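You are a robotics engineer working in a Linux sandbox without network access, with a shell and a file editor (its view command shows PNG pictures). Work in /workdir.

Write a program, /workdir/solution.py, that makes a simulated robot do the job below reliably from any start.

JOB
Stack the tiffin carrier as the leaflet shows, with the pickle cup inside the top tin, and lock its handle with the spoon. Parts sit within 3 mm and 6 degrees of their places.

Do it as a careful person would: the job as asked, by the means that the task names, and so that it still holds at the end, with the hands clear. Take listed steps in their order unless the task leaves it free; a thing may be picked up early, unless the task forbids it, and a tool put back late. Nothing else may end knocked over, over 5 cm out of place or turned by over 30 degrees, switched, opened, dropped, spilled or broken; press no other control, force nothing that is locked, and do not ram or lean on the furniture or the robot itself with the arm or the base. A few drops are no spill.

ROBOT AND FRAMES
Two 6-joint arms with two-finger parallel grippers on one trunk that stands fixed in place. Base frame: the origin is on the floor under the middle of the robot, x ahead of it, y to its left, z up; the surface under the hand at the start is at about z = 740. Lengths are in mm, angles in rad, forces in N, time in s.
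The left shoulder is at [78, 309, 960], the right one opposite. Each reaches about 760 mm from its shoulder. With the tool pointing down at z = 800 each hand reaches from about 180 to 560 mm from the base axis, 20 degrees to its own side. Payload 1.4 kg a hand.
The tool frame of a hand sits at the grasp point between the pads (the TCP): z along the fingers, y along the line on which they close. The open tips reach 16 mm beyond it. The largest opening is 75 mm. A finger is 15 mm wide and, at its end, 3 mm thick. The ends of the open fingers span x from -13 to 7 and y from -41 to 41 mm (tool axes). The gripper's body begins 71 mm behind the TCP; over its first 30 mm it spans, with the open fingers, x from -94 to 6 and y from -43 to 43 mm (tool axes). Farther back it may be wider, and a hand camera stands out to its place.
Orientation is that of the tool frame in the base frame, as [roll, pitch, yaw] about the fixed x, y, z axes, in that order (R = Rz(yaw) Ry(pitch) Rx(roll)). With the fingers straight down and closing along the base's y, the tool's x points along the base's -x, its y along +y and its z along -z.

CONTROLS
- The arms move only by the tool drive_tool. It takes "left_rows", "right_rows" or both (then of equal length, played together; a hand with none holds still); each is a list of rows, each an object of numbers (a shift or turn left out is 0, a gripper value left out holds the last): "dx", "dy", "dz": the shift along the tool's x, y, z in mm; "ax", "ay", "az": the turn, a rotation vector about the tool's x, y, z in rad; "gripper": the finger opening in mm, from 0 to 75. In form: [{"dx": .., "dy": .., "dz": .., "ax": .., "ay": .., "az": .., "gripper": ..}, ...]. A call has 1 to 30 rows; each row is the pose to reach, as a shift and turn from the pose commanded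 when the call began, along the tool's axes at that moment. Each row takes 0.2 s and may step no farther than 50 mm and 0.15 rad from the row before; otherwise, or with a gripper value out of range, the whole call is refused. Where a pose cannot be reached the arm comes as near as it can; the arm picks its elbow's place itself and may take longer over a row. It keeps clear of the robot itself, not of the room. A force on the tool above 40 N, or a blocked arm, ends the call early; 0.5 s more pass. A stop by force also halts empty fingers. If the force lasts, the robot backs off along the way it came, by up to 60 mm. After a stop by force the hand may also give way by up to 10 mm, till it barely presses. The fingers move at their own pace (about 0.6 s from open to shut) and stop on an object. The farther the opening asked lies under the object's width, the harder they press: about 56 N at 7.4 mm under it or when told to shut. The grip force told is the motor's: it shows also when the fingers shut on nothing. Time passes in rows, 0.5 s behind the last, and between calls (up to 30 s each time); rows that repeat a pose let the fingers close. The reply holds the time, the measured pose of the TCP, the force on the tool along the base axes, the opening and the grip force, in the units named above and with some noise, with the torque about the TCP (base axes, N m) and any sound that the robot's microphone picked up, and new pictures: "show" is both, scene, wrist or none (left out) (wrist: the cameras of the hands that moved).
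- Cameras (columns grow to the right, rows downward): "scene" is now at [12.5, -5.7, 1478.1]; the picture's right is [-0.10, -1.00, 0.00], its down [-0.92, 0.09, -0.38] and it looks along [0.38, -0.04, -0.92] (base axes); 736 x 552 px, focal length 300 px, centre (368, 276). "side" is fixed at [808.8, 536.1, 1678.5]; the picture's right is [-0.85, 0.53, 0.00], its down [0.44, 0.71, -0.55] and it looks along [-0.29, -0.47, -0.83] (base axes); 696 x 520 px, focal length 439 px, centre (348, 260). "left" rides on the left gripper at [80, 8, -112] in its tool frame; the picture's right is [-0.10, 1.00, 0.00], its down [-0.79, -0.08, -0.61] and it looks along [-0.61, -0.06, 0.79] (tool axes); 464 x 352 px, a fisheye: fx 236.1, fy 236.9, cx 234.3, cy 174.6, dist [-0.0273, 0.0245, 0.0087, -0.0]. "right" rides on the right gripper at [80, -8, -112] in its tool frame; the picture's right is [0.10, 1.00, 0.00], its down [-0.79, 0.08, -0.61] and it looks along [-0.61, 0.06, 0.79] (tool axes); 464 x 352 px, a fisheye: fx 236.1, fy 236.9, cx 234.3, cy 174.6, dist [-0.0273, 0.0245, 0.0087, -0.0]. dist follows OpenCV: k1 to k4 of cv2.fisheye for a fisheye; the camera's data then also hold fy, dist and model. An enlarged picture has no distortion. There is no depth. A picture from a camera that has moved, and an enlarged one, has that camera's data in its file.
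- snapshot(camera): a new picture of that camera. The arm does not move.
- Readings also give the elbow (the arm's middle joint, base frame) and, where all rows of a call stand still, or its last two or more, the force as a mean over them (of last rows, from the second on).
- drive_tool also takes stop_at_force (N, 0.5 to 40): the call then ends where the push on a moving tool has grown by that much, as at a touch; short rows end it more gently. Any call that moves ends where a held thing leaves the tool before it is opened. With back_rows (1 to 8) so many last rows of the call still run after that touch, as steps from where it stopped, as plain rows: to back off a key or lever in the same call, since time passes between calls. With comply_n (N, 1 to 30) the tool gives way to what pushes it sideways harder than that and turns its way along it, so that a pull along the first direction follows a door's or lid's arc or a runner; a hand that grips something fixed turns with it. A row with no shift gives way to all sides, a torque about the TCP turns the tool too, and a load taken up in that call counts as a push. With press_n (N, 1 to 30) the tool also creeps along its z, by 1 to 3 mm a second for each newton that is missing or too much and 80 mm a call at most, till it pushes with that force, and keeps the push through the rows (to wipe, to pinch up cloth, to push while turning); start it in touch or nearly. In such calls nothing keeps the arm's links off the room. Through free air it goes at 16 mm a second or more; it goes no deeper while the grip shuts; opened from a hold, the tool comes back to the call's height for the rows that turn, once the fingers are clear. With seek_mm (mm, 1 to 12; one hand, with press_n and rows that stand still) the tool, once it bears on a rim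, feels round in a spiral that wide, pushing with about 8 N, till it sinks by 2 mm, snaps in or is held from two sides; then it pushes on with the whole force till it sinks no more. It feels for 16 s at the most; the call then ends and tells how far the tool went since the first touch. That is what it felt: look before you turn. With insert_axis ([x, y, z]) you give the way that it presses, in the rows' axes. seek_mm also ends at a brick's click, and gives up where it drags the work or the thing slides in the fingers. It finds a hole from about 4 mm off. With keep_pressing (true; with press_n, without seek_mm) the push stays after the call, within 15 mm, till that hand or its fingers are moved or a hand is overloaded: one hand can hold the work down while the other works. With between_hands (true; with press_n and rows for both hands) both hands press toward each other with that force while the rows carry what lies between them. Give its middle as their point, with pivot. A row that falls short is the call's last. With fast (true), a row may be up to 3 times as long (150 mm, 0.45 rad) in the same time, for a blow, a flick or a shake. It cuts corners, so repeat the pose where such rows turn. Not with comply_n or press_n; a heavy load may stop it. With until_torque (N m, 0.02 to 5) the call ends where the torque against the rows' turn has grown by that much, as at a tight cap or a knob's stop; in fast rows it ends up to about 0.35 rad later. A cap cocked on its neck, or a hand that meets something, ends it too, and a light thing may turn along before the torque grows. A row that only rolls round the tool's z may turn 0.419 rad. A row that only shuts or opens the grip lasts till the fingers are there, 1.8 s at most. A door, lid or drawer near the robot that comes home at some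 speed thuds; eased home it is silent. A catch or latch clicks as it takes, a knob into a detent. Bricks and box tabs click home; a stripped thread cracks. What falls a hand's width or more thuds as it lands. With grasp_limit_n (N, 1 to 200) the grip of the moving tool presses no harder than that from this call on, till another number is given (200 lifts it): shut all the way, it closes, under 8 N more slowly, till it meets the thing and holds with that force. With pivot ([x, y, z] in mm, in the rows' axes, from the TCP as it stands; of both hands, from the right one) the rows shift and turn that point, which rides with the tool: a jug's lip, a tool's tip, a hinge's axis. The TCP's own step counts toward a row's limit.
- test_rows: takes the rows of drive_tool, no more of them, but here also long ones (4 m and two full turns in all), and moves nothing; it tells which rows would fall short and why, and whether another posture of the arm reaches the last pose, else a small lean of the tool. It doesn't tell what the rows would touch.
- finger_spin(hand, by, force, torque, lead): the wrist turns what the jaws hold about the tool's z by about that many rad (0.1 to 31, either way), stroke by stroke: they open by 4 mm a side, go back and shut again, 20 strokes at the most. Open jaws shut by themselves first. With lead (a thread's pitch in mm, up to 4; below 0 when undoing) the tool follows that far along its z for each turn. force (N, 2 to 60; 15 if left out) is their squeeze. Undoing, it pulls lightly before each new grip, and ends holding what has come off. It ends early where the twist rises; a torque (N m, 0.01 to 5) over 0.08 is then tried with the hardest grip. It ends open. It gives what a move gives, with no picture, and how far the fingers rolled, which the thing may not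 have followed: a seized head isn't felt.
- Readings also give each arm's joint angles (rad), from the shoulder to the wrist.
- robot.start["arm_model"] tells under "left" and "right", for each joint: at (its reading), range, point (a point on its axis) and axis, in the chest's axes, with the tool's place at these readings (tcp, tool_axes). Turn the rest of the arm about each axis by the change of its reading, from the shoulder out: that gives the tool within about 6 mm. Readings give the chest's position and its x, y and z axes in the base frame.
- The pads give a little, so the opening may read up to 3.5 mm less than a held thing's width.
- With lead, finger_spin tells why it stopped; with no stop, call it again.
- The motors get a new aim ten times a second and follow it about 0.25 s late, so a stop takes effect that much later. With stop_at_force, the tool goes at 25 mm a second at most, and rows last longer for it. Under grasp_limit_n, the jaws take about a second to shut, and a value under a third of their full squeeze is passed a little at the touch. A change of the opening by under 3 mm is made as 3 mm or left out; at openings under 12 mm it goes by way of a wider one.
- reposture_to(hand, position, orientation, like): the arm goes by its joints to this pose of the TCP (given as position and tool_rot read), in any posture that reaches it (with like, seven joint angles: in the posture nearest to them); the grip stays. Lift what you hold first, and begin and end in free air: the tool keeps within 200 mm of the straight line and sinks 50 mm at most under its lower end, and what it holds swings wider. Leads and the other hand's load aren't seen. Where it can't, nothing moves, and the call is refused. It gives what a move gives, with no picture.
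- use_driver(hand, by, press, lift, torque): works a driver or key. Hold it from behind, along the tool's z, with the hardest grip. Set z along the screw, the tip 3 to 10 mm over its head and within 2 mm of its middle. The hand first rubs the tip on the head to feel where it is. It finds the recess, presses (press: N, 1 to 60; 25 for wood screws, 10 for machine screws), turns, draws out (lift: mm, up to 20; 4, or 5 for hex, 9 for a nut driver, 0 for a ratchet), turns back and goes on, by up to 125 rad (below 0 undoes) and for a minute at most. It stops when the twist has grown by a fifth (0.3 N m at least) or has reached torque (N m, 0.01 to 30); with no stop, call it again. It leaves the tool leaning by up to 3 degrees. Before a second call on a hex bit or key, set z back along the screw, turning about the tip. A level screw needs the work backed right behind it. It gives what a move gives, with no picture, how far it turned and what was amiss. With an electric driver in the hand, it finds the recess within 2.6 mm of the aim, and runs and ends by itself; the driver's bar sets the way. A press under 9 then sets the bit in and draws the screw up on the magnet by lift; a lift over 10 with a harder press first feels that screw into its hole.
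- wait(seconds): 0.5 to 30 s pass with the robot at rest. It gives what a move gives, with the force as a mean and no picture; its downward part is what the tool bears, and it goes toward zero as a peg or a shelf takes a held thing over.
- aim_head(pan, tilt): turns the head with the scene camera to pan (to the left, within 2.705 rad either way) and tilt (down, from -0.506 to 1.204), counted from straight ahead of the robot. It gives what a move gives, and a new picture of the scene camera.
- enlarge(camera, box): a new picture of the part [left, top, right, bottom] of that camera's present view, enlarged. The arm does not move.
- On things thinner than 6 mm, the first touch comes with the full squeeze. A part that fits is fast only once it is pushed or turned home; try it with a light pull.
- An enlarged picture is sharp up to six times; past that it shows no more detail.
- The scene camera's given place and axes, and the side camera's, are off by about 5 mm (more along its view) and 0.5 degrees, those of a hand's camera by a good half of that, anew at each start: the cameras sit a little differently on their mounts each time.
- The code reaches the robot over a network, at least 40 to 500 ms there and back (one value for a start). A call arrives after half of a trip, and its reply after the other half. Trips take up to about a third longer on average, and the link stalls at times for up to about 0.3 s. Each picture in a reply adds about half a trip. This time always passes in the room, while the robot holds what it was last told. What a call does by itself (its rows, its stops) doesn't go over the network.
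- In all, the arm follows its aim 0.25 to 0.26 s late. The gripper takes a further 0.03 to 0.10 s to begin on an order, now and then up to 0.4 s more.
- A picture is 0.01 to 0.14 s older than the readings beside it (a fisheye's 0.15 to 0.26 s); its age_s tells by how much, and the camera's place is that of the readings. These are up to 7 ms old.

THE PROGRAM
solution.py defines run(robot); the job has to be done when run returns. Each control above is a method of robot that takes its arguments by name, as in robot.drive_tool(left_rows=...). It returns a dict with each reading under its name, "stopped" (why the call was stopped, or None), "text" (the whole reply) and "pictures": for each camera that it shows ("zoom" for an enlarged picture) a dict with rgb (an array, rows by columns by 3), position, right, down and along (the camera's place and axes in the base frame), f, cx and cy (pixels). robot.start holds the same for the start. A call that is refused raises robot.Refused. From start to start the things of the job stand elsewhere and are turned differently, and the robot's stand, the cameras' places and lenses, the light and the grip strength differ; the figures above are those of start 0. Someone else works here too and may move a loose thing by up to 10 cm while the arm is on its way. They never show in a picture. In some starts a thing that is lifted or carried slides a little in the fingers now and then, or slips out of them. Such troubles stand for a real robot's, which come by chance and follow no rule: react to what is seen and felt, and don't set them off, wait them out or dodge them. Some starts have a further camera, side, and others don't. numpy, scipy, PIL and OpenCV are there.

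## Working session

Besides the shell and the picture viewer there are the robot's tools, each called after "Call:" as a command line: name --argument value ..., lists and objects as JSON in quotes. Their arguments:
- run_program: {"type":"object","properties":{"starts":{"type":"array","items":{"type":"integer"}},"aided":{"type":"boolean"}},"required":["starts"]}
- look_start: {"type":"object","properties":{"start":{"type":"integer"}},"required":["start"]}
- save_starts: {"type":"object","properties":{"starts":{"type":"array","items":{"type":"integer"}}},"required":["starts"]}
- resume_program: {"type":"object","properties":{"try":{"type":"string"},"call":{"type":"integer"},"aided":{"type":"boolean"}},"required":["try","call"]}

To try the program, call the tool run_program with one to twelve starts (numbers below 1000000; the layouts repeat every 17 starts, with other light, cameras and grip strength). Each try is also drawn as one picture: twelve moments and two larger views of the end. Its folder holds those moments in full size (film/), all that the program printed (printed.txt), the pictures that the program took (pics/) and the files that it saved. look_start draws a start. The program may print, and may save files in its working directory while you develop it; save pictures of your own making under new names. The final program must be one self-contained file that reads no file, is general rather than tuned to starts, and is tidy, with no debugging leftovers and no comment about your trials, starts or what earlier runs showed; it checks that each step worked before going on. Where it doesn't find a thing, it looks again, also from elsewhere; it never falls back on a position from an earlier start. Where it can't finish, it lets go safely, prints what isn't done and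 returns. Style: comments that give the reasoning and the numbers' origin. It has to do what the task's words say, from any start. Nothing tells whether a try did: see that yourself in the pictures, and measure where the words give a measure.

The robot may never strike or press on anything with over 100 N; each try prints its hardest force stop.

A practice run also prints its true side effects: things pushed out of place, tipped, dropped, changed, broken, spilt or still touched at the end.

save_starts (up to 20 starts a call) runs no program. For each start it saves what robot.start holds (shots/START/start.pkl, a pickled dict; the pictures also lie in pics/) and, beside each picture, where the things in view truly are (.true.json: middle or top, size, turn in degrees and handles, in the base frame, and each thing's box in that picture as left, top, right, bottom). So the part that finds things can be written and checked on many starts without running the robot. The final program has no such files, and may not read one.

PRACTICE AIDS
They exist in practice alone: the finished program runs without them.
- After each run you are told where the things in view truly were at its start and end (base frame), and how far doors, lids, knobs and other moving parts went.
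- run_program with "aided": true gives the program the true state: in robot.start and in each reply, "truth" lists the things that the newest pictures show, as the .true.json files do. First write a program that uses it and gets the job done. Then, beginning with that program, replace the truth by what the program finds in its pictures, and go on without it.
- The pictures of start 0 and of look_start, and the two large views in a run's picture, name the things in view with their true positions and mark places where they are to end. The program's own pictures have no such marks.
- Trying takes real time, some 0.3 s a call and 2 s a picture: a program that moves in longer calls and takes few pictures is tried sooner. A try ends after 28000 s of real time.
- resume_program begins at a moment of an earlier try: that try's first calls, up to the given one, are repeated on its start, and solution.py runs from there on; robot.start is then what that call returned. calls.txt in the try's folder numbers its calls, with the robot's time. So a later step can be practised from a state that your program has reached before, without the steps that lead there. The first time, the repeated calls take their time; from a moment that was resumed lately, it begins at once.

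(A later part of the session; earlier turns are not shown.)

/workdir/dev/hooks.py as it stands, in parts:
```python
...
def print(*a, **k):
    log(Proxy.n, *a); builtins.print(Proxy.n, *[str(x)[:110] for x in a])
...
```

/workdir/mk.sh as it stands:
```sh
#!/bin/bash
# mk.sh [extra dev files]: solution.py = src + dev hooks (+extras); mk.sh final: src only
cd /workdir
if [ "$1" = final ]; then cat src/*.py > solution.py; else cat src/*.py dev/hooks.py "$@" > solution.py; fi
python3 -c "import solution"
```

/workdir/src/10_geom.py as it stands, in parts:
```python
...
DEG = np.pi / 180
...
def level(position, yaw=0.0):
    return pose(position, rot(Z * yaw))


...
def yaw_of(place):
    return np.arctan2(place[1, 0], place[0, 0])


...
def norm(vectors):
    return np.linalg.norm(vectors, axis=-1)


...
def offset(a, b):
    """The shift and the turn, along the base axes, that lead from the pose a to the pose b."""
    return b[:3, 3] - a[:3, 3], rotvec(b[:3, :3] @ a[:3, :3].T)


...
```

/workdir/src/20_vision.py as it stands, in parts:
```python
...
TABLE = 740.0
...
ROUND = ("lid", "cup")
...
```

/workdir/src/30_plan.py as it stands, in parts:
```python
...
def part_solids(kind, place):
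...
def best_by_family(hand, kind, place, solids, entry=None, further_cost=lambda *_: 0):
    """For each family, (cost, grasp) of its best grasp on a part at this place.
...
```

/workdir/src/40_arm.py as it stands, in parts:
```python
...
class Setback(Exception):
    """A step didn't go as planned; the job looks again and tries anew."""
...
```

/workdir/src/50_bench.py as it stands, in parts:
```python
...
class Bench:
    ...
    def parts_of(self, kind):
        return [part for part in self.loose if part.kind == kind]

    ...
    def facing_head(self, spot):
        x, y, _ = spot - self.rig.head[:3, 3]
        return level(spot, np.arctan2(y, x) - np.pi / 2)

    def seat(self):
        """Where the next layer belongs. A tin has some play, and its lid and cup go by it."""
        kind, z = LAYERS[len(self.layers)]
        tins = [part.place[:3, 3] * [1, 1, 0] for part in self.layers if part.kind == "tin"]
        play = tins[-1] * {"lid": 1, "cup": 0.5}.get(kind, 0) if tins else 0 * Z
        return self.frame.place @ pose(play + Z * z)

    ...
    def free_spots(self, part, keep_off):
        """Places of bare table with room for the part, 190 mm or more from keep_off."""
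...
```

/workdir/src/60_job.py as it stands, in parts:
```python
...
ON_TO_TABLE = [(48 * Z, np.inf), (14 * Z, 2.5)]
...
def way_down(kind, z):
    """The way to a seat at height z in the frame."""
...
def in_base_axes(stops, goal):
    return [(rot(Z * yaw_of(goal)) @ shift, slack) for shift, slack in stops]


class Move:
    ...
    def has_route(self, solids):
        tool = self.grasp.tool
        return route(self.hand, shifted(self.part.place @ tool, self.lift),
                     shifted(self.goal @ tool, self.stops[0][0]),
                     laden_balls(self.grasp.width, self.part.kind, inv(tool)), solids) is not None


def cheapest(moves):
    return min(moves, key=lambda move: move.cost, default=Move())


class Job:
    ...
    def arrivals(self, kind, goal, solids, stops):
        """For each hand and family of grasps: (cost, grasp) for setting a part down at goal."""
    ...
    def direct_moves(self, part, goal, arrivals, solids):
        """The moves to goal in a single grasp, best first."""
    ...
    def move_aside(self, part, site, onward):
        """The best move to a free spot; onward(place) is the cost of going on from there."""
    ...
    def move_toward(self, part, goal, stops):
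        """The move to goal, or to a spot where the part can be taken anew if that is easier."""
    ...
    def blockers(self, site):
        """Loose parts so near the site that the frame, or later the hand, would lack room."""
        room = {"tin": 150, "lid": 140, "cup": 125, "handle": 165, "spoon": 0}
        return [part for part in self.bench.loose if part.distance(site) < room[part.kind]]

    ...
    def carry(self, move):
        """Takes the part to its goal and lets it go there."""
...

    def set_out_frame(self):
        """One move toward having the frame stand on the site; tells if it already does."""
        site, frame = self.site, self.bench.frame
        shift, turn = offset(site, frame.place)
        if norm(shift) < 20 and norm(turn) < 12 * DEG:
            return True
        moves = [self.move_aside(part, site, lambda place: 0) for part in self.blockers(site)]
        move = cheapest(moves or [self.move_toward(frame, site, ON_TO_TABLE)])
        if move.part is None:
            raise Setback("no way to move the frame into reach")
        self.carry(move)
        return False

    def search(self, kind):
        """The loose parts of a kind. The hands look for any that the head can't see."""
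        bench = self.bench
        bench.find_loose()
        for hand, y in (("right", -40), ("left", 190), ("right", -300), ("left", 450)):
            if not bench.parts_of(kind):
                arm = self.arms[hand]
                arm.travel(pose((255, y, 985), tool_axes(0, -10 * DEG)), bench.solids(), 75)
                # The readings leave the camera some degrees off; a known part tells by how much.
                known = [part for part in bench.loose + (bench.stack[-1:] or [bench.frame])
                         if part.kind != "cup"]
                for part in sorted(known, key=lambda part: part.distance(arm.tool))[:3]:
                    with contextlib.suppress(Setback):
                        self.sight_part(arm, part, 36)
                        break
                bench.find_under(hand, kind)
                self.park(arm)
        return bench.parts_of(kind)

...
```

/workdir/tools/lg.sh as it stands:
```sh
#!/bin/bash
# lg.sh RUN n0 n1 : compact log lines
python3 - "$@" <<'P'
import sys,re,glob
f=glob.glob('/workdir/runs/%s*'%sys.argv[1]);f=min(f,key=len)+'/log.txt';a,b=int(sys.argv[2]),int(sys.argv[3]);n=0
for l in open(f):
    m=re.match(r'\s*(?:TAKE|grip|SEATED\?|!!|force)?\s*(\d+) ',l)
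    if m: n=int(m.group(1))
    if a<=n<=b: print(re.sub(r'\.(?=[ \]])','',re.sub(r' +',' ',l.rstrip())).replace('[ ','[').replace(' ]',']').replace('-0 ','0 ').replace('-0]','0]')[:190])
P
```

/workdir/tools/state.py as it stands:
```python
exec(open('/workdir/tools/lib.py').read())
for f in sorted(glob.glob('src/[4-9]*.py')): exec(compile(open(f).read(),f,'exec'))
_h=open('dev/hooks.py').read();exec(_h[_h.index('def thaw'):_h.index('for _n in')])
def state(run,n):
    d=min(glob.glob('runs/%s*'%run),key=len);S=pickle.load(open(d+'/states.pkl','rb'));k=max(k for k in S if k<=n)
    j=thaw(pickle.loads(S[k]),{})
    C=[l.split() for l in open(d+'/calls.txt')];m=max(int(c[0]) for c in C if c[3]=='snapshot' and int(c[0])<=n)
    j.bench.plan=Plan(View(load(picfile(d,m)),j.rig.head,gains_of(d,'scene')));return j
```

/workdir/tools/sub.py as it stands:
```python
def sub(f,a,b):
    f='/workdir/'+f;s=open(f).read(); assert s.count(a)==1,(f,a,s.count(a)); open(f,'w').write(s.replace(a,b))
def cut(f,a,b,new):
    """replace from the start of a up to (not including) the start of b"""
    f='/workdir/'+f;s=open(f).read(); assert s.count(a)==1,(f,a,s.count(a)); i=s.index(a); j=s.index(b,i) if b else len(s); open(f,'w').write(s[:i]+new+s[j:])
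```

```bash
cd /workdir; grep -n "passed its limit" runs/046_start126/log.txt | cut -c1-150; n=$(grep -o "!! [0-9]* stopped" runs/046_start126/log.txt | head -1 | awk '{print $2}'); tools/lg.sh 046_start126 $((n-8)) $((n+8)) | cut -c1-150; ls runs/054_start199/pics | awk -F_ '$1>=205 && $1<=218' | grep png; grep -n "def effort" -A10 src/30_plan.py; grep -h "force 2\|force 1\|force 3" runs/054_start199/log.txt
```

```text
240:   !! 372 stopped in row 6 (right hand): the force on the tool passed its limit at 40 N (the readings are from after the stop); the commanded pose
 368 watch lid 0.96/0.49 [413.9 2.6 892.2] t0.1 y48 d[-1.5 0.8 0.8] r[-0.1 0.3 0] F[3 4 1] T 415 -4 892 y72 t0
 368 watch frame 0.85/0.53 [414.5 1.4 740] t0.1 y-92 d[0.1 -0.1 0] r[0 0 0] F[3 4 1] T 415 -5 740 y-92 t0
 370 watch lid in tin 0.78/0.46 [415 2.7 883] t0.6 y48 d[0.5 0.5 -0.1] r[-0.1 -0.4 0] F[0 1 2] T 415 -4 883 y72 t1
 370 watch frame 0.78/0.44 [414.6 1.6 740] t0.1 y-92 d[0.1 0.1 0] r[0 0 0.2] F[0 1 2] T 415 -5 740 y-92 t0
 !! 372 stopped in row 6 (right hand): the force on the tool passed its limit at 40 N (the readings are from after the stop); the commanded pose is no
 grip 374 36 -> 36.3 shift [-3.5 7.9 1.3] skew [0.1 -1.1 0] sag [1 -0.7 -8.5 0.8 -1.1 -1.2] F [-3 -0.7 1.3]
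 378 examine frame 0.78/0.52 [414.8 1.8 740] t0.1 y-92 d[0.2 0.2 0] r[0 0 0] F[2 -1 2] T 415 -5 740 y-92 t0
 379 examine lid in tin 0.99/0.99 [415.1 1 868.1] t0.1 y-92 d[0.3 -0.9 0] r[-0.2 0 0] F[2 -1 2] T 415 -6 868 y73 t0
SEATED? 379 6 lid [0.3 -0.9 0] [-0.2 0 0]
 -> True
TAKE 380 t=648 handle right [414 -364 740] -> [414.7 1.6 888.1] lean 30 cost 6.1 along
207_zoom.png
210_zoom.png
217_zoom.png
218_zoom.png
321:def effort(tools):
322-    """Running length of a chain of poses, a radian counting as 300 mm."""
323-    turns = rotvec(tools[1:, :3, :3] @ np.swapaxes(tools[:-1, :3, :3], 1, 2))
324-    steps = np.maximum(norm(np.diff(tools[:, :3, 3], axis=0)), 300 * norm(turns))
325-    return np.r_[0, np.cumsum(steps)]
326-
327-
328-def paced(chain, stride):
329-    """Poses along a chain, stride mm apart at most, starting and ending gently."""
330-    along = effort(chain)
331-    count = int(np.ceil(along[-1] / stride))
   force 134 [-0.2  0.3 17.1] [357.2, -2.6, 793.6]
   force 135 [-0.4 -0.1 25.7] [355.6, -5.4, 790.9]
   force 209 [ 0.7  0.5 18.8] [365.4, -5.3, 839.8]
   force 210 [ 0.3 -0.9 22.9] [363.8, -7.7, 837.5]
   force 211 [ 0.6  0.4 27.1] [362.5, -8.4, 835.0]
   force 337 [ 0.8  0.9 16.2] [364.7, 13.8, 889.2]
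   force 338 [-0.2  1.  23.2] [361.8, 16.5, 884.0]
   force 339 [-0.2  1.  26.3] [360.8, 17.1, 880.4]
```

```bash
cd /workdir; sed -n 150,194p src/30_plan.py; cat > tools/t_near.py <<'E'
exec(open('/workdir/tools/state.py').read())
j=state('054_start197',372); b=j.bench
kind=sys.argv[1]; n={'handle':7,'lid':6,'cup':5,'tin':4}[kind]
b.layers=b.layers[:n]; b.loose=[]; b.rest=[]
b.frame.place=b.facing_head(np.array([float(sys.argv[2]),0,TABLE]))
yaws=[0] if kind in ROUND else np.arange(0,180,30)
solids=b.solids(); r={'handle':50,'lid':58,'tin':60,'cup':25}[kind]
ys=np.arange(0,181,20)
print('    ',*['%4d'%y for y in ys])
for dx in range(180,-181,-20):
    row=[]
    for y in ys:
        p=b.frame.place[:3,3]+[dx,y,0]
        if np.hypot(dx,y)<r+62 or p[0]<200: row.append('   .'); continue
        ok=sum(any(best_by_family(h,kind,level(p,a*DEG),solids) for h in ('left','right')) for a in yaws)
        row.append('%4d'%ok)
    print('%4d'%dx,*row)
E
for k in handle lid cup tin; do echo $k; python3 tools/t_near.py $k 390 > /tmp/near_$k.txt & done; wait; paste /tmp/near_handle.txt /tmp/near_tin.txt;  paste /tmp/near_lid.txt /tmp/near_cup.txt
```

```text
    return gaps


def off_plate(readings, opening, margin=3):
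    """The poses, moved just so far off the robot's plate that they leave this margin."""
    balls = gripper_balls(opening)
    radii = np.minimum(balls[:, 3], 13)  # no oversize here
    for _ in range(3):  # freeing one ball may bring another nearer
        points = apply(readings, balls[:, :3])
        gaps = np.array([least_gaps(points + step, radii, ROBOT[:1]) for step in (0 * X, X, Y, Z)])
        readings = shifted(readings, (np.maximum(margin - gaps[0], 0) * (gaps[1:] - gaps[0])).T)
    return readings


def clearance(hand, tools, balls, solids):
    """At each tool pose, the least gap that the arm and the balls on its tool leave."""
    points, radii = apply(tools, balls[:, :3]), balls[:, 3]
    # Fingertips and held parts may come right down to the table; larger balls may not.
    over_table = (points[..., 2] - radii - TABLE + np.where(radii < 13, 25, 0)).min(axis=1)
    return np.minimum.reduce([over_table, least_gaps(points, radii, solids),
                              least_gaps(link_points(hand, tools), LINK_RADIUS, solids)])


class Grasp:
    """A way to hold a part. Grasps of one family differ only by the part's symmetry."""

    def __init__(self, kind, family, point, depth, yaw, lean, cost, roll=0.0, span=None):
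        """The fingers' lowest corner lies depth under the point, their overlap centred on it."""
        self.family, self.lean, self.cost = (family, lean), lean, cost
        self.width, self.opening = span or SPANS[kind]
        axes = tool_axes(yaw, lean, roll)
        down, ahead = rot(Y * lean) @ Z, rot(Y * lean) @ X
        outline = np.array([(5, 0, -64), (5, 0, 16), (-7, 0, 16), (-50, 0, -31)], float)
        rise = (outline[1] - outline) @ down
        middle = (np.interp(depth, rise[1::-1], outline[1::-1] @ ahead)
                  + np.interp(depth, rise[1:], outline[1:] @ ahead)) / 2
        self.pad = middle * ahead + (outline[1] @ down - depth) * down
        self.tool = pose(point - axes @ self.pad, axes)  # in the part's axes
        # The way in has two stops: just over the part, and before that one drawn back along
        # the fingers, from where the hand's camera sees the part beyond the fingertips.
        top = POST_TOP if kind == "frame" else HEIGHT[kind]
        back = -Z / np.cos(lean)
        over = (back if kind == "frame" else -down) * (top - point[2] + depth + 8)
        self.way_in = np.array([pose(over + 32 * back), pose(over), np.eye(4)])

handle
lid
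cup
tin
        0   20   40   60   80  100  120  140  160  180	        0   20   40   60   80  100  120  140  160  180
 180    4    4    4    4    6    6    6    6    6    6	 180    6    6    6    6    6    6    6    6    6    6
 160    6    6    4    4    4    6    6    6    6    6	 160    6    6    6    6    6    6    6    6    6    6
 140    6    6    6    6    6    6    6    6    6    6	 140    6    6    6    6    6    6    6    6    6    6
 120    3    3    5    6    6    6    6    6    6    6	 120    .    .    6    6    6    6    6    6    6    6
 100    .    .    .    3    6    6    6    6    6    6	 100    .    .    .    .    6    6    6    6    6    6
  80    .    .    .    .    5    6    6    6    6    6	  80    .    .    .    .    .    6    6    6    6    6
  60    .    .    .    .    .    5    6    6    6    6	  60    .    .    .    .    .    .    6    6    6    6
  40    .    .    .    .    .    .    6    6    6    6	  40    .    .    .    .    .    .    6    6    6    6
  20    .    .    .    .    .    .    6    6    6    6	  20    .    .    .    .    .    .    .    6    6    6
   0    .    .    .    .    .    .    5    6    6    6	   0    .    .    .    .    .    .    .    6    6    6
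 -20    .    .    .    .    .    .    6    6    6    6	 -20    .    .    .    .    .    .    .    6    6    6
 -40    .    .    .    .    .    .    6    6    6    6	 -40    .    .    .    .    .    .    6    6    6    6
 -60    .    .    .    .    .    5    6    6    6    6	 -60    .    .    .    .    .    .    6    6    6    6
 -80    .    .    .    .    5    6    6    6    6    6	 -80    .    .    .    .    .    6    6    6    6    6
-100    .    .    .    5    6    6    6    6    6    6	-100    .    .    .    .    6    6    6    6    6    6
-120    5    6    6    6    6    6    6    6    6    6	-120    .    .    6    6    6    6    6    6    6    6
-140    6    6    6    6    6    6    6    6    6    6	-140    6    6    6    6    6    6    6    6    6    6
-160    6    6    6    6    6    6    6    6    6    6	-160    6    6    6    6    6    6    6    6    6    6
-180    6    6    6    6    6    6    6    6    6    6	-180    6    6    6    6    6    6    6    6    6    6
        0   20   40   60   80  100  120  140  160  180	        0   20   40   60   80  100  120  140  160  180
 180    1    1    1    1    1    1    1    1    1    1	 180    1    1    1    1    1    1    1    1    1    1
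 160    1    1    1    1    1    1    1    1    1    1	 160    1    1    1    1    1    1    1    1    1    1
 140    1    1    1    1    1    1    1    1    1    1	 140    1    1    1    1    1    1    1    1    1    1
 120    1    1    1    1    1    1    1    1    1    1	 120    1    1    1    1    1    1    1    1    1    1
 100    .    .    .    .    1    1    1    1    1    1	 100    0    0    1    1    1    1    1    1    1    1
  80    .    .    .    .    .    1    1    1    1    1	  80    .    .    0    1    1    1    1    1    1    1
  60    .    .    .    .    .    .    1    1    1    1	  60    .    .    .    .    1    1    1    1    1    1
  40    .    .    .    .    .    .    1    1    1    1	  40    .    .    .    .    1    1    1    1    1    1
  20    .    .    .    .    .    .    1    1    1    1	  20    .    .    .    .    .    1    1    1    1    1
   0    .    .    .    .    .    .    1    1    1    1	   0    .    .    .    .    .    1    1    1    1    1
 -20    .    .    .    .    .    .    1    1    1    1	 -20    .    .    .    .    .    1    1    1    1    1
 -40    .    .    .    .    .    .    1    1    1    1	 -40    .    .    .    .    1    1    1    1    1    1
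 -60    .    .    .    .    .    .    1    1    1    1	 -60    .    .    .    .    1    1    1    1    1    1
 -80    .    .    .    .    .    1    1    1    1    1	 -80    .    .    0    1    1    1    1    1    1    1
-100    .    .    .    .    1    1    1    1    1    1	-100    0    0    1    1    1    1    1    1    1    1
-120    1    1    1    1    1    1    1    1    1    1	-120    1    1    1    1    1    1    1    1    1    1
-140    1    1    1    1    1    1    1    1    1    1	-140    1    1    1    1    1    1    1    1    1    1
-160    1    1    1    1    1    1    1    1    1    1	-160    1    1    1    1    1    1    1    1    1    1
-180    0    0    1    1    1    0    0    0    1    0	-180    0    0    0    0    0    0    0    0    0    0
```

```bash
cd /workdir; sed -n 341,371p src/30_plan.py; python3 - <<'E'
exec(open('/workdir/tools/state.py').read())
j=state('054_start197',372); b=j.bench
h=b.parts_of('handle')[0]; print(h.place[:3,3],yaw_of(h.place)/DEG, b.frame.place[:3,3])
for name,solids in (('all',b.solids(h)),('no spoon',[s for s in b.fixtures]+[s for p in [b.frame,*b.stack] for s in part_solids(p.kind,p.place)])):
  for hand in ('left','right'):
    print(name,hand,{(k[0],round(k[1]/DEG)):round(v[0],1) for k,v in best_by_family(hand,'handle',h.place,solids).items()})
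solids=b.solids(h); seat=b.seat(); stops=in_base_axes(way_down('handle',148.1),seat)
arr=j.arrivals('handle',seat,solids,stops); print({(k[0],k[1][0],round(k[1][1]/DEG)):round(v[0],1) for k,v in arr.items()})
for m in j.direct_moves(h,seat,arr,solids): m.stops,m.stacking=stops,True; print(m.hand,m.grasp.family,m.cost,m.has_route(solids))
print(len(b.free_spots(h,seat))); m=j.move_aside(h,seat,lambda p:0); print(m.cost,m.hand)
E
```

```text
def route(hand, start, goal, balls, solids):
    """A chain of poses from start to goal, raised and drawn in where it must be, or None."""
    def leg(a, b):
        return swung(hand, a, b, int(effort(swung(hand, a, b, 5))[-1] / 12) + 2)

    def detours(end):
        inward = unit((ARM_FOOT[hand] - end[:3, 3]) * [1, 1, 0])
        rises = {0} | {z - end[2, 3] for z in (860, 915, 950, 980, 1010) if z > end[2, 3]}
        sidesteps = [inward * back for back in (0, 60, 130, 220, -60)]
        sidesteps += [X * 80 + Y * 140 * np.sign(ARM_FOOT[hand][1])]  # round the back of a post
        ways = [leg(end, shifted(end, Z * up + step)) for up in sorted(rises) for step in sidesteps]
        for way in ways:
            gaps = clearance(hand, way, balls, solids)
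            if joint_room(hand, way).min() > room and gaps.min() > min(gaps[0], 20) - 4:
                yield way, gaps[3:].min(initial=60) + 10  # near its ends, less has to do

    room = min(joint_room(hand, np.array([start, goal])).min() - 0.02, 0.05)
    pairs = sorted(itertools.product(detours(start), detours(goal)), key=lambda pair: norm(np.diff(
        np.array([start, *(way[-1] for way, _ in pair), goal])[:, :3, 3], axis=0)).sum())
    best, best_gap = None, 8.0
    for (leaving, first_gap), (arriving, last_gap) in pairs:
        if min(first_gap, last_gap) <= best_gap:
            continue
        middle = leg(leaving[-1], arriving[-1])
        if joint_room(hand, middle).min() > room:
            gap = min(first_gap, clearance(hand, middle, balls, solids).min(), last_gap)
            if gap > best_gap:
                best, best_gap = np.concatenate([leaving, middle, arriving[::-1]]), gap + 1
            if gap > 26:  # covers the arm's sag and the cameras' error together
                break
    return best
[278.5  22.8 740. ] 89.88132571403555 [398.8   9.8 739.7]
all left {}
all right {}
no spoon left {}
no spoon right {}
{('left', 'along', 20): np.float64(8.2), ('left', 'along', 30): np.float64(5.5), ('left', 'along', 40): np.float64(6.8), ('left', 'across', 30): np.float64(3.7), ('right', 'along', 20): np.float64(8.2), ('right', 'along', 30): np.float64(5.3), ('right', 'along', 40): np.float64(6.4), ('right', 'across', 30): np.float64(4.0)}
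824
inf None
```

```bash
cd /workdir; cat > /tmp/p.py <<'E'
exec(open('/workdir/tools/sub.py').read())
cut('src/60_job.py','    def set_out_frame(self):','    def search(self, kind):','''    def set_out_frame(self):
        """One move toward having the frame on the site, with room round it; tells if it is."""
        site, frame = self.site, self.bench.frame
        shift, turn = offset(site, frame.place)
        there = norm(shift) < 20 and norm(turn) < 12 * DEG
        moves = [self.move_aside(part, site, lambda place: 0) for part in self.blockers(site)]
        move = cheapest(moves if moves or there else [self.move_toward(frame, site, ON_TO_TABLE)])
        if move.part is None:
            if there:
                return True
            raise Setback("no way to move the frame into reach")
        self.carry(move)
        return False

''')
E
python3 /tmp/p.py; ./mk.sh; awk 'length>100' src/*.py
```

```text
(no output)
```

Call:
run_program --starts '[197,200,201,202,203,204,205,206,207,208,213,214]'

```text
start 197: the program ran to its end; ended at 957 s after 515 calls; force stops 0; side effects: none; picture: runs/055_start197/film.png
truly, at the start (base frame, mm): tiffin frame middle [404.0, 7.0, 829.0], turned -95.0 degrees; tiffin tin middle [520.0, 186.0, 764.0], turned -118.0 degrees; tin lid middle [312.0, 173.0, 750.0], turned -92.0 degrees; tiffin tin middle [586.0, -75.0, 764.0], turned 104.0 degrees; tin lid middle [340.0, -147.0, 750.0], turned -79.0 degrees; tiffin tin middle [366.0, 466.0, 764.0], turned -42.0 degrees; tin lid middle [364.0, -316.0, 750.0], turned 48.0 degrees; pickle cup middle [316.0, 278.0, 752.0], turned -176.0 degrees; carrying handle middle [285.0, 20.0, 763.0], turned -90.0 degrees; locking spoon middle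 [194.0, -52.0, 761.0], turned -75.0 degrees; spoon rest middle [193.0, -47.0, 752.0], turned -75.0 degrees
truly, at the end (base frame, mm): tiffin frame middle [404.0, 8.0, 829.0], turned -94.0 degrees; tiffin tin middle [404.0, 8.0, 815.0], turned 86.0 degrees; tin lid middle [404.0, 7.0, 785.0], turned 4.0 degrees; tiffin tin middle [405.0, 8.0, 862.0], turned 86.0 degrees; tin lid middle [405.0, 8.0, 832.0], turned -32.0 degrees; tiffin tin middle [403.0, 7.0, 769.0], turned -94.0 degrees; tin lid middle [405.0, 8.0, 878.0], turned 174.0 degrees; pickle cup middle [405.0, 10.0, 854.0], turned -167.0 degrees; carrying handle middle [404.0, 9.0, 911.0], turned 86.0 degrees; locking spoon middle [402.0, -11.0, 896.0], turned -94.0 degrees
han@25 tin@56 ok lid@115 ok tin@154 ok lid@196 ok tin@239 tin@265 ok cup@307 ok lid@343 ok han@377 ok spo@413 spo@472 cpu 147

start 200: the program ran to its end; ended at 1166 s after 687 calls; force stops 0; side effects: none; picture: runs/055_start200/film.png
truly, at the start (base frame, mm): tiffin frame middle [461.0, 11.0, 829.0], turned -72.0 degrees; tiffin tin middle [453.0, 188.0, 764.0], turned -91.0 degrees; tin lid middle [261.0, 190.0, 750.0], turned -110.0 degrees; tiffin tin middle [451.0, -160.0, 764.0], turned -169.0 degrees; tin lid middle [271.0, -287.0, 750.0], turned -78.0 degrees; tiffin tin middle [281.0, 419.0, 764.0], turned -106.0 degrees; tin lid middle [514.0, -344.0, 750.0], turned -65.0 degrees; pickle cup middle [411.0, 324.0, 752.0], turned -102.0 degrees; carrying handle middle [312.0, -90.0, 763.0], turned 107.0 degrees; locking spoon middle [188.0, 3.0, 761.0], turned -93.0 degrees; spoon rest middle [189.0, 8.0, 752.0], turned -93.0 degrees; leaflet middle [674.0, 296.0, 873.0], turned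 -97.0 degrees
truly, at the end (base frame, mm): tiffin frame middle [356.0, 74.0, 829.0], turned -81.0 degrees; tiffin tin middle [357.0, 75.0, 862.0], turned -81.0 degrees; tin lid middle [356.0, 75.0, 785.0], turned -11.0 degrees; tiffin tin middle [357.0, 75.0, 815.0], turned 99.0 degrees; tin lid middle [357.0, 75.0, 878.0], turned 51.0 degrees; tiffin tin middle [355.0, 76.0, 769.0], turned 100.0 degrees; tin lid middle [357.0, 75.0, 832.0], turned -76.0 degrees; pickle cup middle [357.0, 75.0, 854.0], turned 141.0 degrees; carrying handle middle [355.0, 76.0, 911.0], turned 99.0 degrees; locking spoon middle [358.0, 54.0, 896.0], turned -81.0 degrees
608 Trying again: the spoon doesn't line up with its place
fra@51 tin@85 ok lid@139 ok tin@182 ok lid@232 ok tin@286 ok cup@327 NO cup@360 ok lid@388 ok han@428 ok spo@482 spo@551 spo@614 spo@661 cpu 172

start 201: the program ran to its end; ended at 1004 s after 555 calls; force stops 0; side effects: none; picture: runs/055_start201/film.png
truly, at the start (base frame, mm): tiffin frame middle [543.0, 94.0, 829.0], turned -9.0 degrees; tiffin tin middle [579.0, 292.0, 764.0], turned -77.0 degrees; tin lid middle [420.0, 235.0, 750.0], turned -90.0 degrees; tiffin tin middle [572.0, -114.0, 764.0], turned 43.0 degrees; tin lid middle [405.0, -119.0, 750.0], turned -78.0 degrees; tiffin tin middle [378.0, 464.0, 764.0], turned 109.0 degrees; tin lid middle [546.0, -310.0, 750.0], turned 137.0 degrees; pickle cup middle [400.0, 339.0, 752.0], turned 129.0 degrees; carrying handle middle [407.0, 64.0, 763.0], turned -95.0 degrees; locking spoon middle [294.0, 103.0, 761.0], turned -90.0 degrees; spoon rest middle [294.0, 109.0, 752.0], turned -90.0 degrees
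truly, at the end (base frame, mm): tiffin frame middle [404.0, -6.0, 829.0], turned -92.0 degrees; tiffin tin middle [405.0, -5.0, 862.0], turned -92.0 degrees; tin lid middle [405.0, -6.0, 832.0], turned -32.0 degrees; tiffin tin middle [405.0, -6.0, 815.0], turned 88.0 degrees; tin lid middle [405.0, -6.0, 785.0], turned -32.0 degrees; tiffin tin middle [405.0, -6.0, 769.0], turned -92.0 degrees; tin lid middle [405.0, -5.0, 878.0], turned -175.0 degrees; pickle cup middle [404.0, -5.0, 854.0], turned 108.0 degrees; carrying handle middle [405.0, -4.0, 911.0], turned 88.0 degrees; locking spoon middle [402.0, -24.0, 896.0], turned -92.0 degrees
lid@27 han@56 fra@83 tin@116 ok lid@152 ok tin@188 ok lid@226 ok tin@266 ok cup@314 ok lid@358 ok han@400 ok spo@446 spo@505 cpu 105

start 202: the program ran to its end; ended at 1279 s after 587 calls; force stops 0; side effects: none; picture: runs/055_start202/film.png
truly, at the start (base frame, mm): tiffin frame middle [504.0, 44.0, 829.0], turned 86.0 degrees; tiffin tin middle [472.0, 220.0, 764.0], turned 95.0 degrees; tin lid middle [227.0, 248.0, 750.0], turned -89.0 degrees; tiffin tin middle [561.0, -105.0, 764.0], turned 2.0 degrees; tin lid middle [313.0, -162.0, 750.0], turned 0.0 degrees; tiffin tin middle [420.0, 388.0, 764.0], turned -32.0 degrees; tin lid middle [542.0, -285.0, 750.0], turned 19.0 degrees; pickle cup middle [292.0, 356.0, 752.0], turned -19.0 degrees; carrying handle middle [349.0, 114.0, 763.0], turned -94.0 degrees; locking spoon middle [203.0, 42.0, 761.0], turned -113.0 degrees; spoon rest middle [205.0, 47.0, 752.0], turned -113.0 degrees
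truly, at the end (base frame, mm): tiffin frame middle [422.0, -43.0, 829.0], turned 80.0 degrees; tiffin tin middle [423.0, -43.0, 862.0], turned 81.0 degrees; tin lid middle [423.0, -43.0, 878.0], turned -138.0 degrees; tiffin tin middle [423.0, -43.0, 769.0], turned 80.0 degrees; tin lid middle [423.0, -42.0, 832.0], turned -20.0 degrees; tiffin tin middle [423.0, -43.0, 815.0], turned 80.0 degrees; tin lid middle [423.0, -42.0, 785.0], turned 10.0 degrees; pickle cup middle [422.0, -43.0, 854.0], turned -36.0 degrees; carrying handle middle [423.0, -42.0, 911.0], turned -99.0 degrees; locking spoon middle [418.0, -62.0, 896.0], turned -100.0 degrees
fra@27 tin@63 ok lid@103 ok tin@145 tin@175 ok lid@213 ok tin@255 ok cup@301 ok lid@340 ok han@401 ok spo@458 spo@522 cpu 179

start 203: the program ran to its end; ended at 962 s after 517 calls; force stops 0; side effects: none; picture: runs/055_start203/film.png
truly, at the start (base frame, mm): tiffin frame middle [489.0, -29.0, 829.0], turned 58.0 degrees; tiffin tin middle [486.0, 189.0, 764.0], turned -116.0 degrees; tin lid middle [316.0, 144.0, 750.0], turned -75.0 degrees; tiffin tin middle [618.0, -203.0, 764.0], turned 162.0 degrees; tin lid middle [309.0, -177.0, 750.0], turned -88.0 degrees; tiffin tin middle [496.0, 388.0, 764.0], turned 99.0 degrees; tin lid middle [432.0, -349.0, 750.0], turned -159.0 degrees; pickle cup middle [333.0, 308.0, 752.0], turned 14.0 degrees; carrying handle middle [314.0, -22.0, 763.0], turned -104.0 degrees; locking spoon middle [215.0, -43.0, 761.0], turned -92.0 degrees; spoon rest middle [215.0, -38.0, 752.0], turned -92.0 degrees
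truly, at the end (base frame, mm): tiffin frame middle [356.0, 7.0, 829.0], turned 88.0 degrees; tiffin tin middle [357.0, 7.0, 862.0], turned 88.0 degrees; tin lid middle [357.0, 8.0, 878.0], turned -56.0 degrees; tiffin tin middle [357.0, 8.0, 769.0], turned -92.0 degrees; tin lid middle [356.0, 7.0, 832.0], turned -90.0 degrees; tiffin tin middle [356.0, 7.0, 815.0], turned -92.0 degrees; tin lid middle [357.0, 8.0, 785.0], turned -110.0 degrees; pickle cup middle [357.0, 6.0, 854.0], turned 13.0 degrees; carrying handle middle [357.0, 7.0, 911.0], turned 88.0 degrees; locking spoon middle [355.0, -12.0, 896.0], turned -92.0 degrees
178 Trying again: the tin isn't where it was
han@27 fra@55 tin@93 ok lid@137 ok tin@176 tin@185 ok lid@220 ok tin@254 ok cup@291 ok lid@327 ok han@364 ok spo@408 spo@461 cpu 100

start 204: the program ran to its end; ended at 1408 s after 751 calls; force stops 0; side effects: none; picture: runs/055_start204/film.png
truly, at the start (base frame, mm): tiffin frame middle [605.0, 5.0, 829.0], turned -32.0 degrees; tiffin tin middle [590.0, 187.0, 764.0], turned -99.0 degrees; tin lid middle [439.0, 205.0, 750.0], turned -80.0 degrees; tiffin tin middle [725.0, -180.0, 764.0], turned -38.0 degrees; tin lid middle [436.0, -238.0, 750.0], turned -95.0 degrees; tiffin tin middle [599.0, 427.0, 764.0], turned 172.0 degrees; tin lid middle [520.0, -423.0, 750.0], turned 80.0 degrees; pickle cup middle [429.0, 440.0, 752.0], turned -163.0 degrees; carrying handle middle [434.0, -26.0, 763.0], turned -111.0 degrees; locking spoon middle [313.0, 73.0, 761.0], turned -101.0 degrees; spoon rest middle [315.0, 78.0, 752.0], turned -101.0 degrees
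truly, at the end (base frame, mm): tiffin frame middle [421.0, 4.0, 829.0], turned -89.0 degrees; tiffin tin middle [422.0, 4.0, 815.0], turned 91.0 degrees; tin lid middle [422.0, 3.0, 785.0], turned -99.0 degrees; tiffin tin middle [421.0, 3.0, 862.0], turned 90.0 degrees; tin lid middle [422.0, 4.0, 832.0], turned -154.0 degrees; tiffin tin middle [422.0, 3.0, 769.0], turned 91.0 degrees; tin lid middle [421.0, 3.0, 879.0], turned 157.0 degrees; pickle cup middle [422.0, 6.0, 854.0], turned 129.0 degrees; carrying handle middle [421.0, 4.0, 912.0], turned 91.0 degrees; locking spoon middle [420.0, -15.0, 896.0], turned -89.0 degrees
151 Trying again: the lid isn't where it was
han@27 fra@57 tin@107 ok lid@148 lid@158 ok tin@196 tin@223 ok lid@268 ok tin@305 tin@331 ok cup@372 ok lid@414 ok han@453 ok spo@506 spo@566 spo@625 spo@656 spo@687 spo@722 cpu 189

start 205: the program ran to its end; ended at 1056 s after 530 calls; force stops 0; side effects: none; picture: runs/055_start205/film.png
truly, at the start (base frame, mm): tiffin frame middle [471.0, 62.0, 829.0], turned 19.0 degrees; tiffin tin middle [494.0, 285.0, 764.0], turned -44.0 degrees; tin lid middle [318.0, 217.0, 750.0], turned -90.0 degrees; tiffin tin middle [563.0, -114.0, 764.0], turned -89.0 degrees; tin lid middle [279.0, -187.0, 750.0], turned -120.0 degrees; tiffin tin middle [476.0, 460.0, 764.0], turned -176.0 degrees; tin lid middle [561.0, -388.0, 750.0], turned -158.0 degrees; pickle cup middle [251.0, 406.0, 752.0], turned 146.0 degrees; carrying handle middle [336.0, 70.0, 763.0], turned -99.0 degrees; locking spoon middle [207.0, 123.0, 761.0], turned -98.0 degrees; spoon rest middle [208.0, 129.0, 752.0], turned -98.0 degrees
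truly, at the end (base frame, mm): tiffin frame middle [380.0, -5.0, 829.0], turned 92.0 degrees; tiffin tin middle [381.0, -5.0, 815.0], turned -88.0 degrees; tin lid middle [381.0, -6.0, 785.0], turned 2.0 degrees; tiffin tin middle [380.0, -5.0, 862.0], turned -87.0 degrees; tin lid middle [381.0, -5.0, 832.0], turned 153.0 degrees; tiffin tin middle [381.0, -6.0, 769.0], turned 92.0 degrees; tin lid middle [381.0, -4.0, 878.0], turned -96.0 degrees; pickle cup middle [382.0, -7.0, 854.0], turned 126.0 degrees; carrying handle middle [379.0, -4.0, 912.0], turned -87.0 degrees; locking spoon middle [379.0, -24.0, 896.0], turned -88.0 degrees; spoon rest middle [207.0, 129.0, 752.0], turned -98.0 degrees
han@27 fra@57 tin@91 ok lid@135 ok tin@173 ok lid@210 ok tin@246 ok cup@287 ok lid@326 ok han@376 ok spo@421 spo@477 cpu 108

start 206: the program ran to its end; ended at 1211 s after 586 calls; force stops 0; side effects: none; picture: runs/055_start206/film.png
truly, at the start (base frame, mm): tiffin frame middle [471.0, 187.0, 829.0], turned 94.0 degrees; tiffin tin middle [488.0, 340.0, 764.0], turned -166.0 degrees; tin lid middle [285.0, 404.0, 750.0], turned -176.0 degrees; tiffin tin middle [490.0, -44.0, 764.0], turned 91.0 degrees; tin lid middle [317.0, -123.0, 750.0], turned 77.0 degrees; tiffin tin middle [351.0, 601.0, 764.0], turned -117.0 degrees; tin lid middle [477.0, -307.0, 750.0], turned -64.0 degrees; pickle cup middle [479.0, 509.0, 752.0], turned -89.0 degrees; carrying handle middle [334.0, 115.0, 763.0], turned -89.0 degrees; locking spoon middle [262.0, 136.0, 761.0], turned -90.0 degrees; spoon rest middle [262.0, 141.0, 752.0], turned -90.0 degrees
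truly, at the end (base frame, mm): tiffin frame middle [374.0, 6.0, 829.0], turned 88.0 degrees; tiffin tin middle [375.0, 5.0, 815.0], turned 88.0 degrees; tin lid middle [375.0, 5.0, 878.0], turned -176.0 degrees; tiffin tin middle [374.0, 6.0, 862.0], turned 88.0 degrees; tin lid middle [375.0, 5.0, 785.0], turned 135.0 degrees; tiffin tin middle [375.0, 5.0, 769.0], turned 88.0 degrees; tin lid middle [375.0, 6.0, 832.0], turned 25.0 degrees; pickle cup middle [374.0, 7.0, 854.0], turned 168.0 degrees; carrying handle middle [374.0, 7.0, 911.0], turned -93.0 degrees; locking spoon middle [373.0, -12.0, 896.0], turned -92.0 degrees; spoon rest middle [262.0, 141.0, 752.0], turned -90.0 degrees
tin@24 han@55 fra@86 tin@121 ok lid@167 ok tin@208 ok lid@249 ok tin@284 ok cup@326 ok lid@360 ok han@397 ok spo@436 spo@508 spo@554 cpu 109

start 207: the program ran to its end; ended at 1264 s after 639 calls; force stops 0; side effects: none; picture: runs/055_start207/film.png
truly, at the start (base frame, mm): tiffin frame middle [517.0, 81.0, 829.0], turned 7.0 degrees; tiffin tin middle [523.0, 293.0, 764.0], turned -115.0 degrees; tin lid middle [345.0, 227.0, 750.0], turned 165.0 degrees; tiffin tin middle [655.0, -92.0, 764.0], turned 170.0 degrees; tin lid middle [423.0, -92.0, 750.0], turned 45.0 degrees; tiffin tin middle [466.0, 494.0, 764.0], turned 69.0 degrees; tin lid middle [422.0, -283.0, 750.0], turned 75.0 degrees; pickle cup middle [293.0, 452.0, 752.0], turned -162.0 degrees; carrying handle middle [335.0, 70.0, 763.0], turned -90.0 degrees; locking spoon middle [244.0, 38.0, 761.0], turned -95.0 degrees; spoon rest middle [245.0, 43.0, 752.0], turned -95.0 degrees
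truly, at the end (base frame, mm): tiffin frame middle [373.0, 2.0, 829.0], turned 88.0 degrees; tiffin tin middle [374.0, 2.0, 862.0], turned 88.0 degrees; tin lid middle [373.0, 3.0, 878.0], turned -166.0 degrees; tiffin tin middle [374.0, 2.0, 815.0], turned -92.0 degrees; tin lid middle [373.0, 2.0, 832.0], turned -76.0 degrees; tiffin tin middle [374.0, 1.0, 769.0], turned -92.0 degrees; tin lid middle [374.0, 2.0, 785.0], turned 123.0 degrees; pickle cup middle [373.0, 1.0, 854.0], turned 167.0 degrees; carrying handle middle [373.0, 3.0, 911.0], turned -92.0 degrees; locking spoon middle [371.0, -19.0, 896.0], turned -92.0 degrees
han@27 lid@54 fra@83 tin@115 ok lid@168 ok tin@207 ok lid@251 ok tin@294 ok cup@338 ok lid@388 ok han@424 han@452 ok spo@496 spo@562 spo@607 cpu 122

start 208: the program ran to its end; ended at 1213 s after 556 calls; force stops 0; side effects: none; picture: runs/055_start208/film.png
truly, at the start (base frame, mm): tiffin frame middle [403.0, -30.0, 829.0], turned -91.0 degrees; tiffin tin middle [526.0, 140.0, 764.0], turned -22.0 degrees; tin lid middle [299.0, 211.0, 750.0], turned 63.0 degrees; tiffin tin middle [464.0, -195.0, 764.0], turned 39.0 degrees; tin lid middle [240.0, -286.0, 750.0], turned -7.0 degrees; tiffin tin middle [422.0, 417.0, 764.0], turned -93.0 degrees; tin lid middle [437.0, -481.0, 750.0], turned 137.0 degrees; pickle cup middle [516.0, 279.0, 752.0], turned -77.0 degrees; carrying handle middle [274.0, -59.0, 763.0], turned -86.0 degrees; locking spoon middle [198.0, -99.0, 761.0], turned -88.0 degrees; spoon rest middle [198.0, -94.0, 752.0], turned -88.0 degrees
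truly, at the end (base frame, mm): tiffin frame middle [354.0, -7.0, 829.0], turned -90.0 degrees; tiffin tin middle [353.0, -8.0, 815.0], turned -90.0 degrees; tin lid middle [353.0, -8.0, 832.0], turned 64.0 degrees; tiffin tin middle [353.0, -7.0, 862.0], turned 90.0 degrees; tin lid middle [353.0, -7.0, 878.0], turned -37.0 degrees; tiffin tin middle [354.0, -8.0, 769.0], turned 90.0 degrees; tin lid middle [354.0, -8.0, 785.0], turned 179.0 degrees; pickle cup middle [354.0, -6.0, 854.0], turned -148.0 degrees; carrying handle middle [354.0, -5.0, 911.0], turned 90.0 degrees; locking spoon middle [353.0, -25.0, 896.0], turned -90.0 degrees
30 Trying again: the handle isn't where it was
han@27 han@37 fra@60 tin@92 ok lid@137 ok tin@176 ok lid@214 ok tin@253 ok cup@292 ok lid@332 ok han@368 ok spo@415 spo@473 spo@526 cpu 112

start 213: the program ran to its end; ended at 1054 s after 523 calls; force stops 0; side effects: none; picture: runs/055_start213/film.png
truly, at the start (base frame, mm): tiffin frame middle [399.0, 119.0, 829.0], turned -96.0 degrees; tiffin tin middle [462.0, 293.0, 764.0], turned -53.0 degrees; tin lid middle [234.0, 314.0, 750.0], turned 11.0 degrees; tiffin tin middle [645.0, 57.0, 764.0], turned -18.0 degrees; tin lid middle [341.0, -62.0, 750.0], turned -128.0 degrees; tiffin tin middle [416.0, 520.0, 764.0], turned -148.0 degrees; tin lid middle [633.0, -159.0, 750.0], turned 180.0 degrees; pickle cup middle [253.0, 439.0, 752.0], turned 28.0 degrees; carrying handle middle [281.0, 127.0, 763.0], turned -90.0 degrees; locking spoon middle [209.0, 99.0, 761.0], turned -94.0 degrees; spoon rest middle [210.0, 104.0, 752.0], turned -94.0 degrees; leaflet middle [686.0, 453.0, 873.0], turned -93.0 degrees
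truly, at the end (base frame, mm): tiffin frame middle [351.0, -22.0, 829.0], turned -97.0 degrees; tiffin tin middle [352.0, -23.0, 815.0], turned -97.0 degrees; tin lid middle [353.0, -23.0, 832.0], turned -96.0 degrees; tiffin tin middle [352.0, -21.0, 862.0], turned -97.0 degrees; tin lid middle [352.0, -22.0, 785.0], turned -164.0 degrees; tiffin tin middle [352.0, -22.0, 769.0], turned 83.0 degrees; tin lid middle [352.0, -21.0, 878.0], turned -87.0 degrees; pickle cup middle [351.0, -21.0, 854.0], turned -19.0 degrees; carrying handle middle [351.0, -21.0, 911.0], turned -97.0 degrees; locking spoon middle [348.0, -42.0, 896.0], turned -97.0 degrees; spoon rest middle [210.0, 104.0, 752.0], turned -93.0 degrees
lid@24 fra@48 tin@76 ok lid@111 ok tin@148 ok lid@182 ok tin@223 ok cup@260 ok lid@298 ok han@337 ok spo@383 spo@434 spo@493 cpu 95

start 214: the program ran to its end; ended at 1431 s after 691 calls; force stops 0; side effects: none; picture: runs/055_start214/film.png
truly, at the start (base frame, mm): tiffin frame middle [404.0, 7.0, 829.0], turned -95.0 degrees; tiffin tin middle [520.0, 186.0, 764.0], turned -118.0 degrees; tin lid middle [312.0, 173.0, 750.0], turned -92.0 degrees; tiffin tin middle [586.0, -75.0, 764.0], turned 104.0 degrees; tin lid middle [340.0, -147.0, 750.0], turned -79.0 degrees; tiffin tin middle [366.0, 466.0, 764.0], turned -42.0 degrees; tin lid middle [364.0, -316.0, 750.0], turned 48.0 degrees; pickle cup middle [316.0, 278.0, 752.0], turned -176.0 degrees; carrying handle middle [285.0, 20.0, 763.0], turned -90.0 degrees; locking spoon middle [194.0, -52.0, 761.0], turned -75.0 degrees; spoon rest middle [193.0, -47.0, 752.0], turned -75.0 degrees
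truly, at the end (base frame, mm): tiffin frame middle [369.0, 1.0, 829.0], turned -90.0 degrees; tiffin tin middle [370.0, 1.0, 815.0], turned 90.0 degrees; tin lid middle [370.0, 1.0, 832.0], turned -92.0 degrees; tiffin tin middle [370.0, 1.0, 862.0], turned 90.0 degrees; tin lid middle [371.0, 1.0, 785.0], turned -159.0 degrees; tiffin tin middle [371.0, 1.0, 769.0], turned -90.0 degrees; tin lid middle [370.0, 2.0, 878.0], turned 169.0 degrees; pickle cup middle [370.0, 0.0, 854.0], turned 45.0 degrees; carrying handle middle [370.0, 2.0, 911.0], turned -90.0 degrees; locking spoon middle [369.0, -17.0, 896.0], turned -91.0 degrees
81 Trying again: the frame isn't seen in the hand
han@24 fra@57 fra@97 tin@133 ok lid@172 ok tin@208 ok lid@248 ok tin@282 tin@312 ok cup@352 NO cup@387 NO cup@432 NO cup@457 ok lid@504 ok han@543 ok spo@586 spo@641 cpu 132
```

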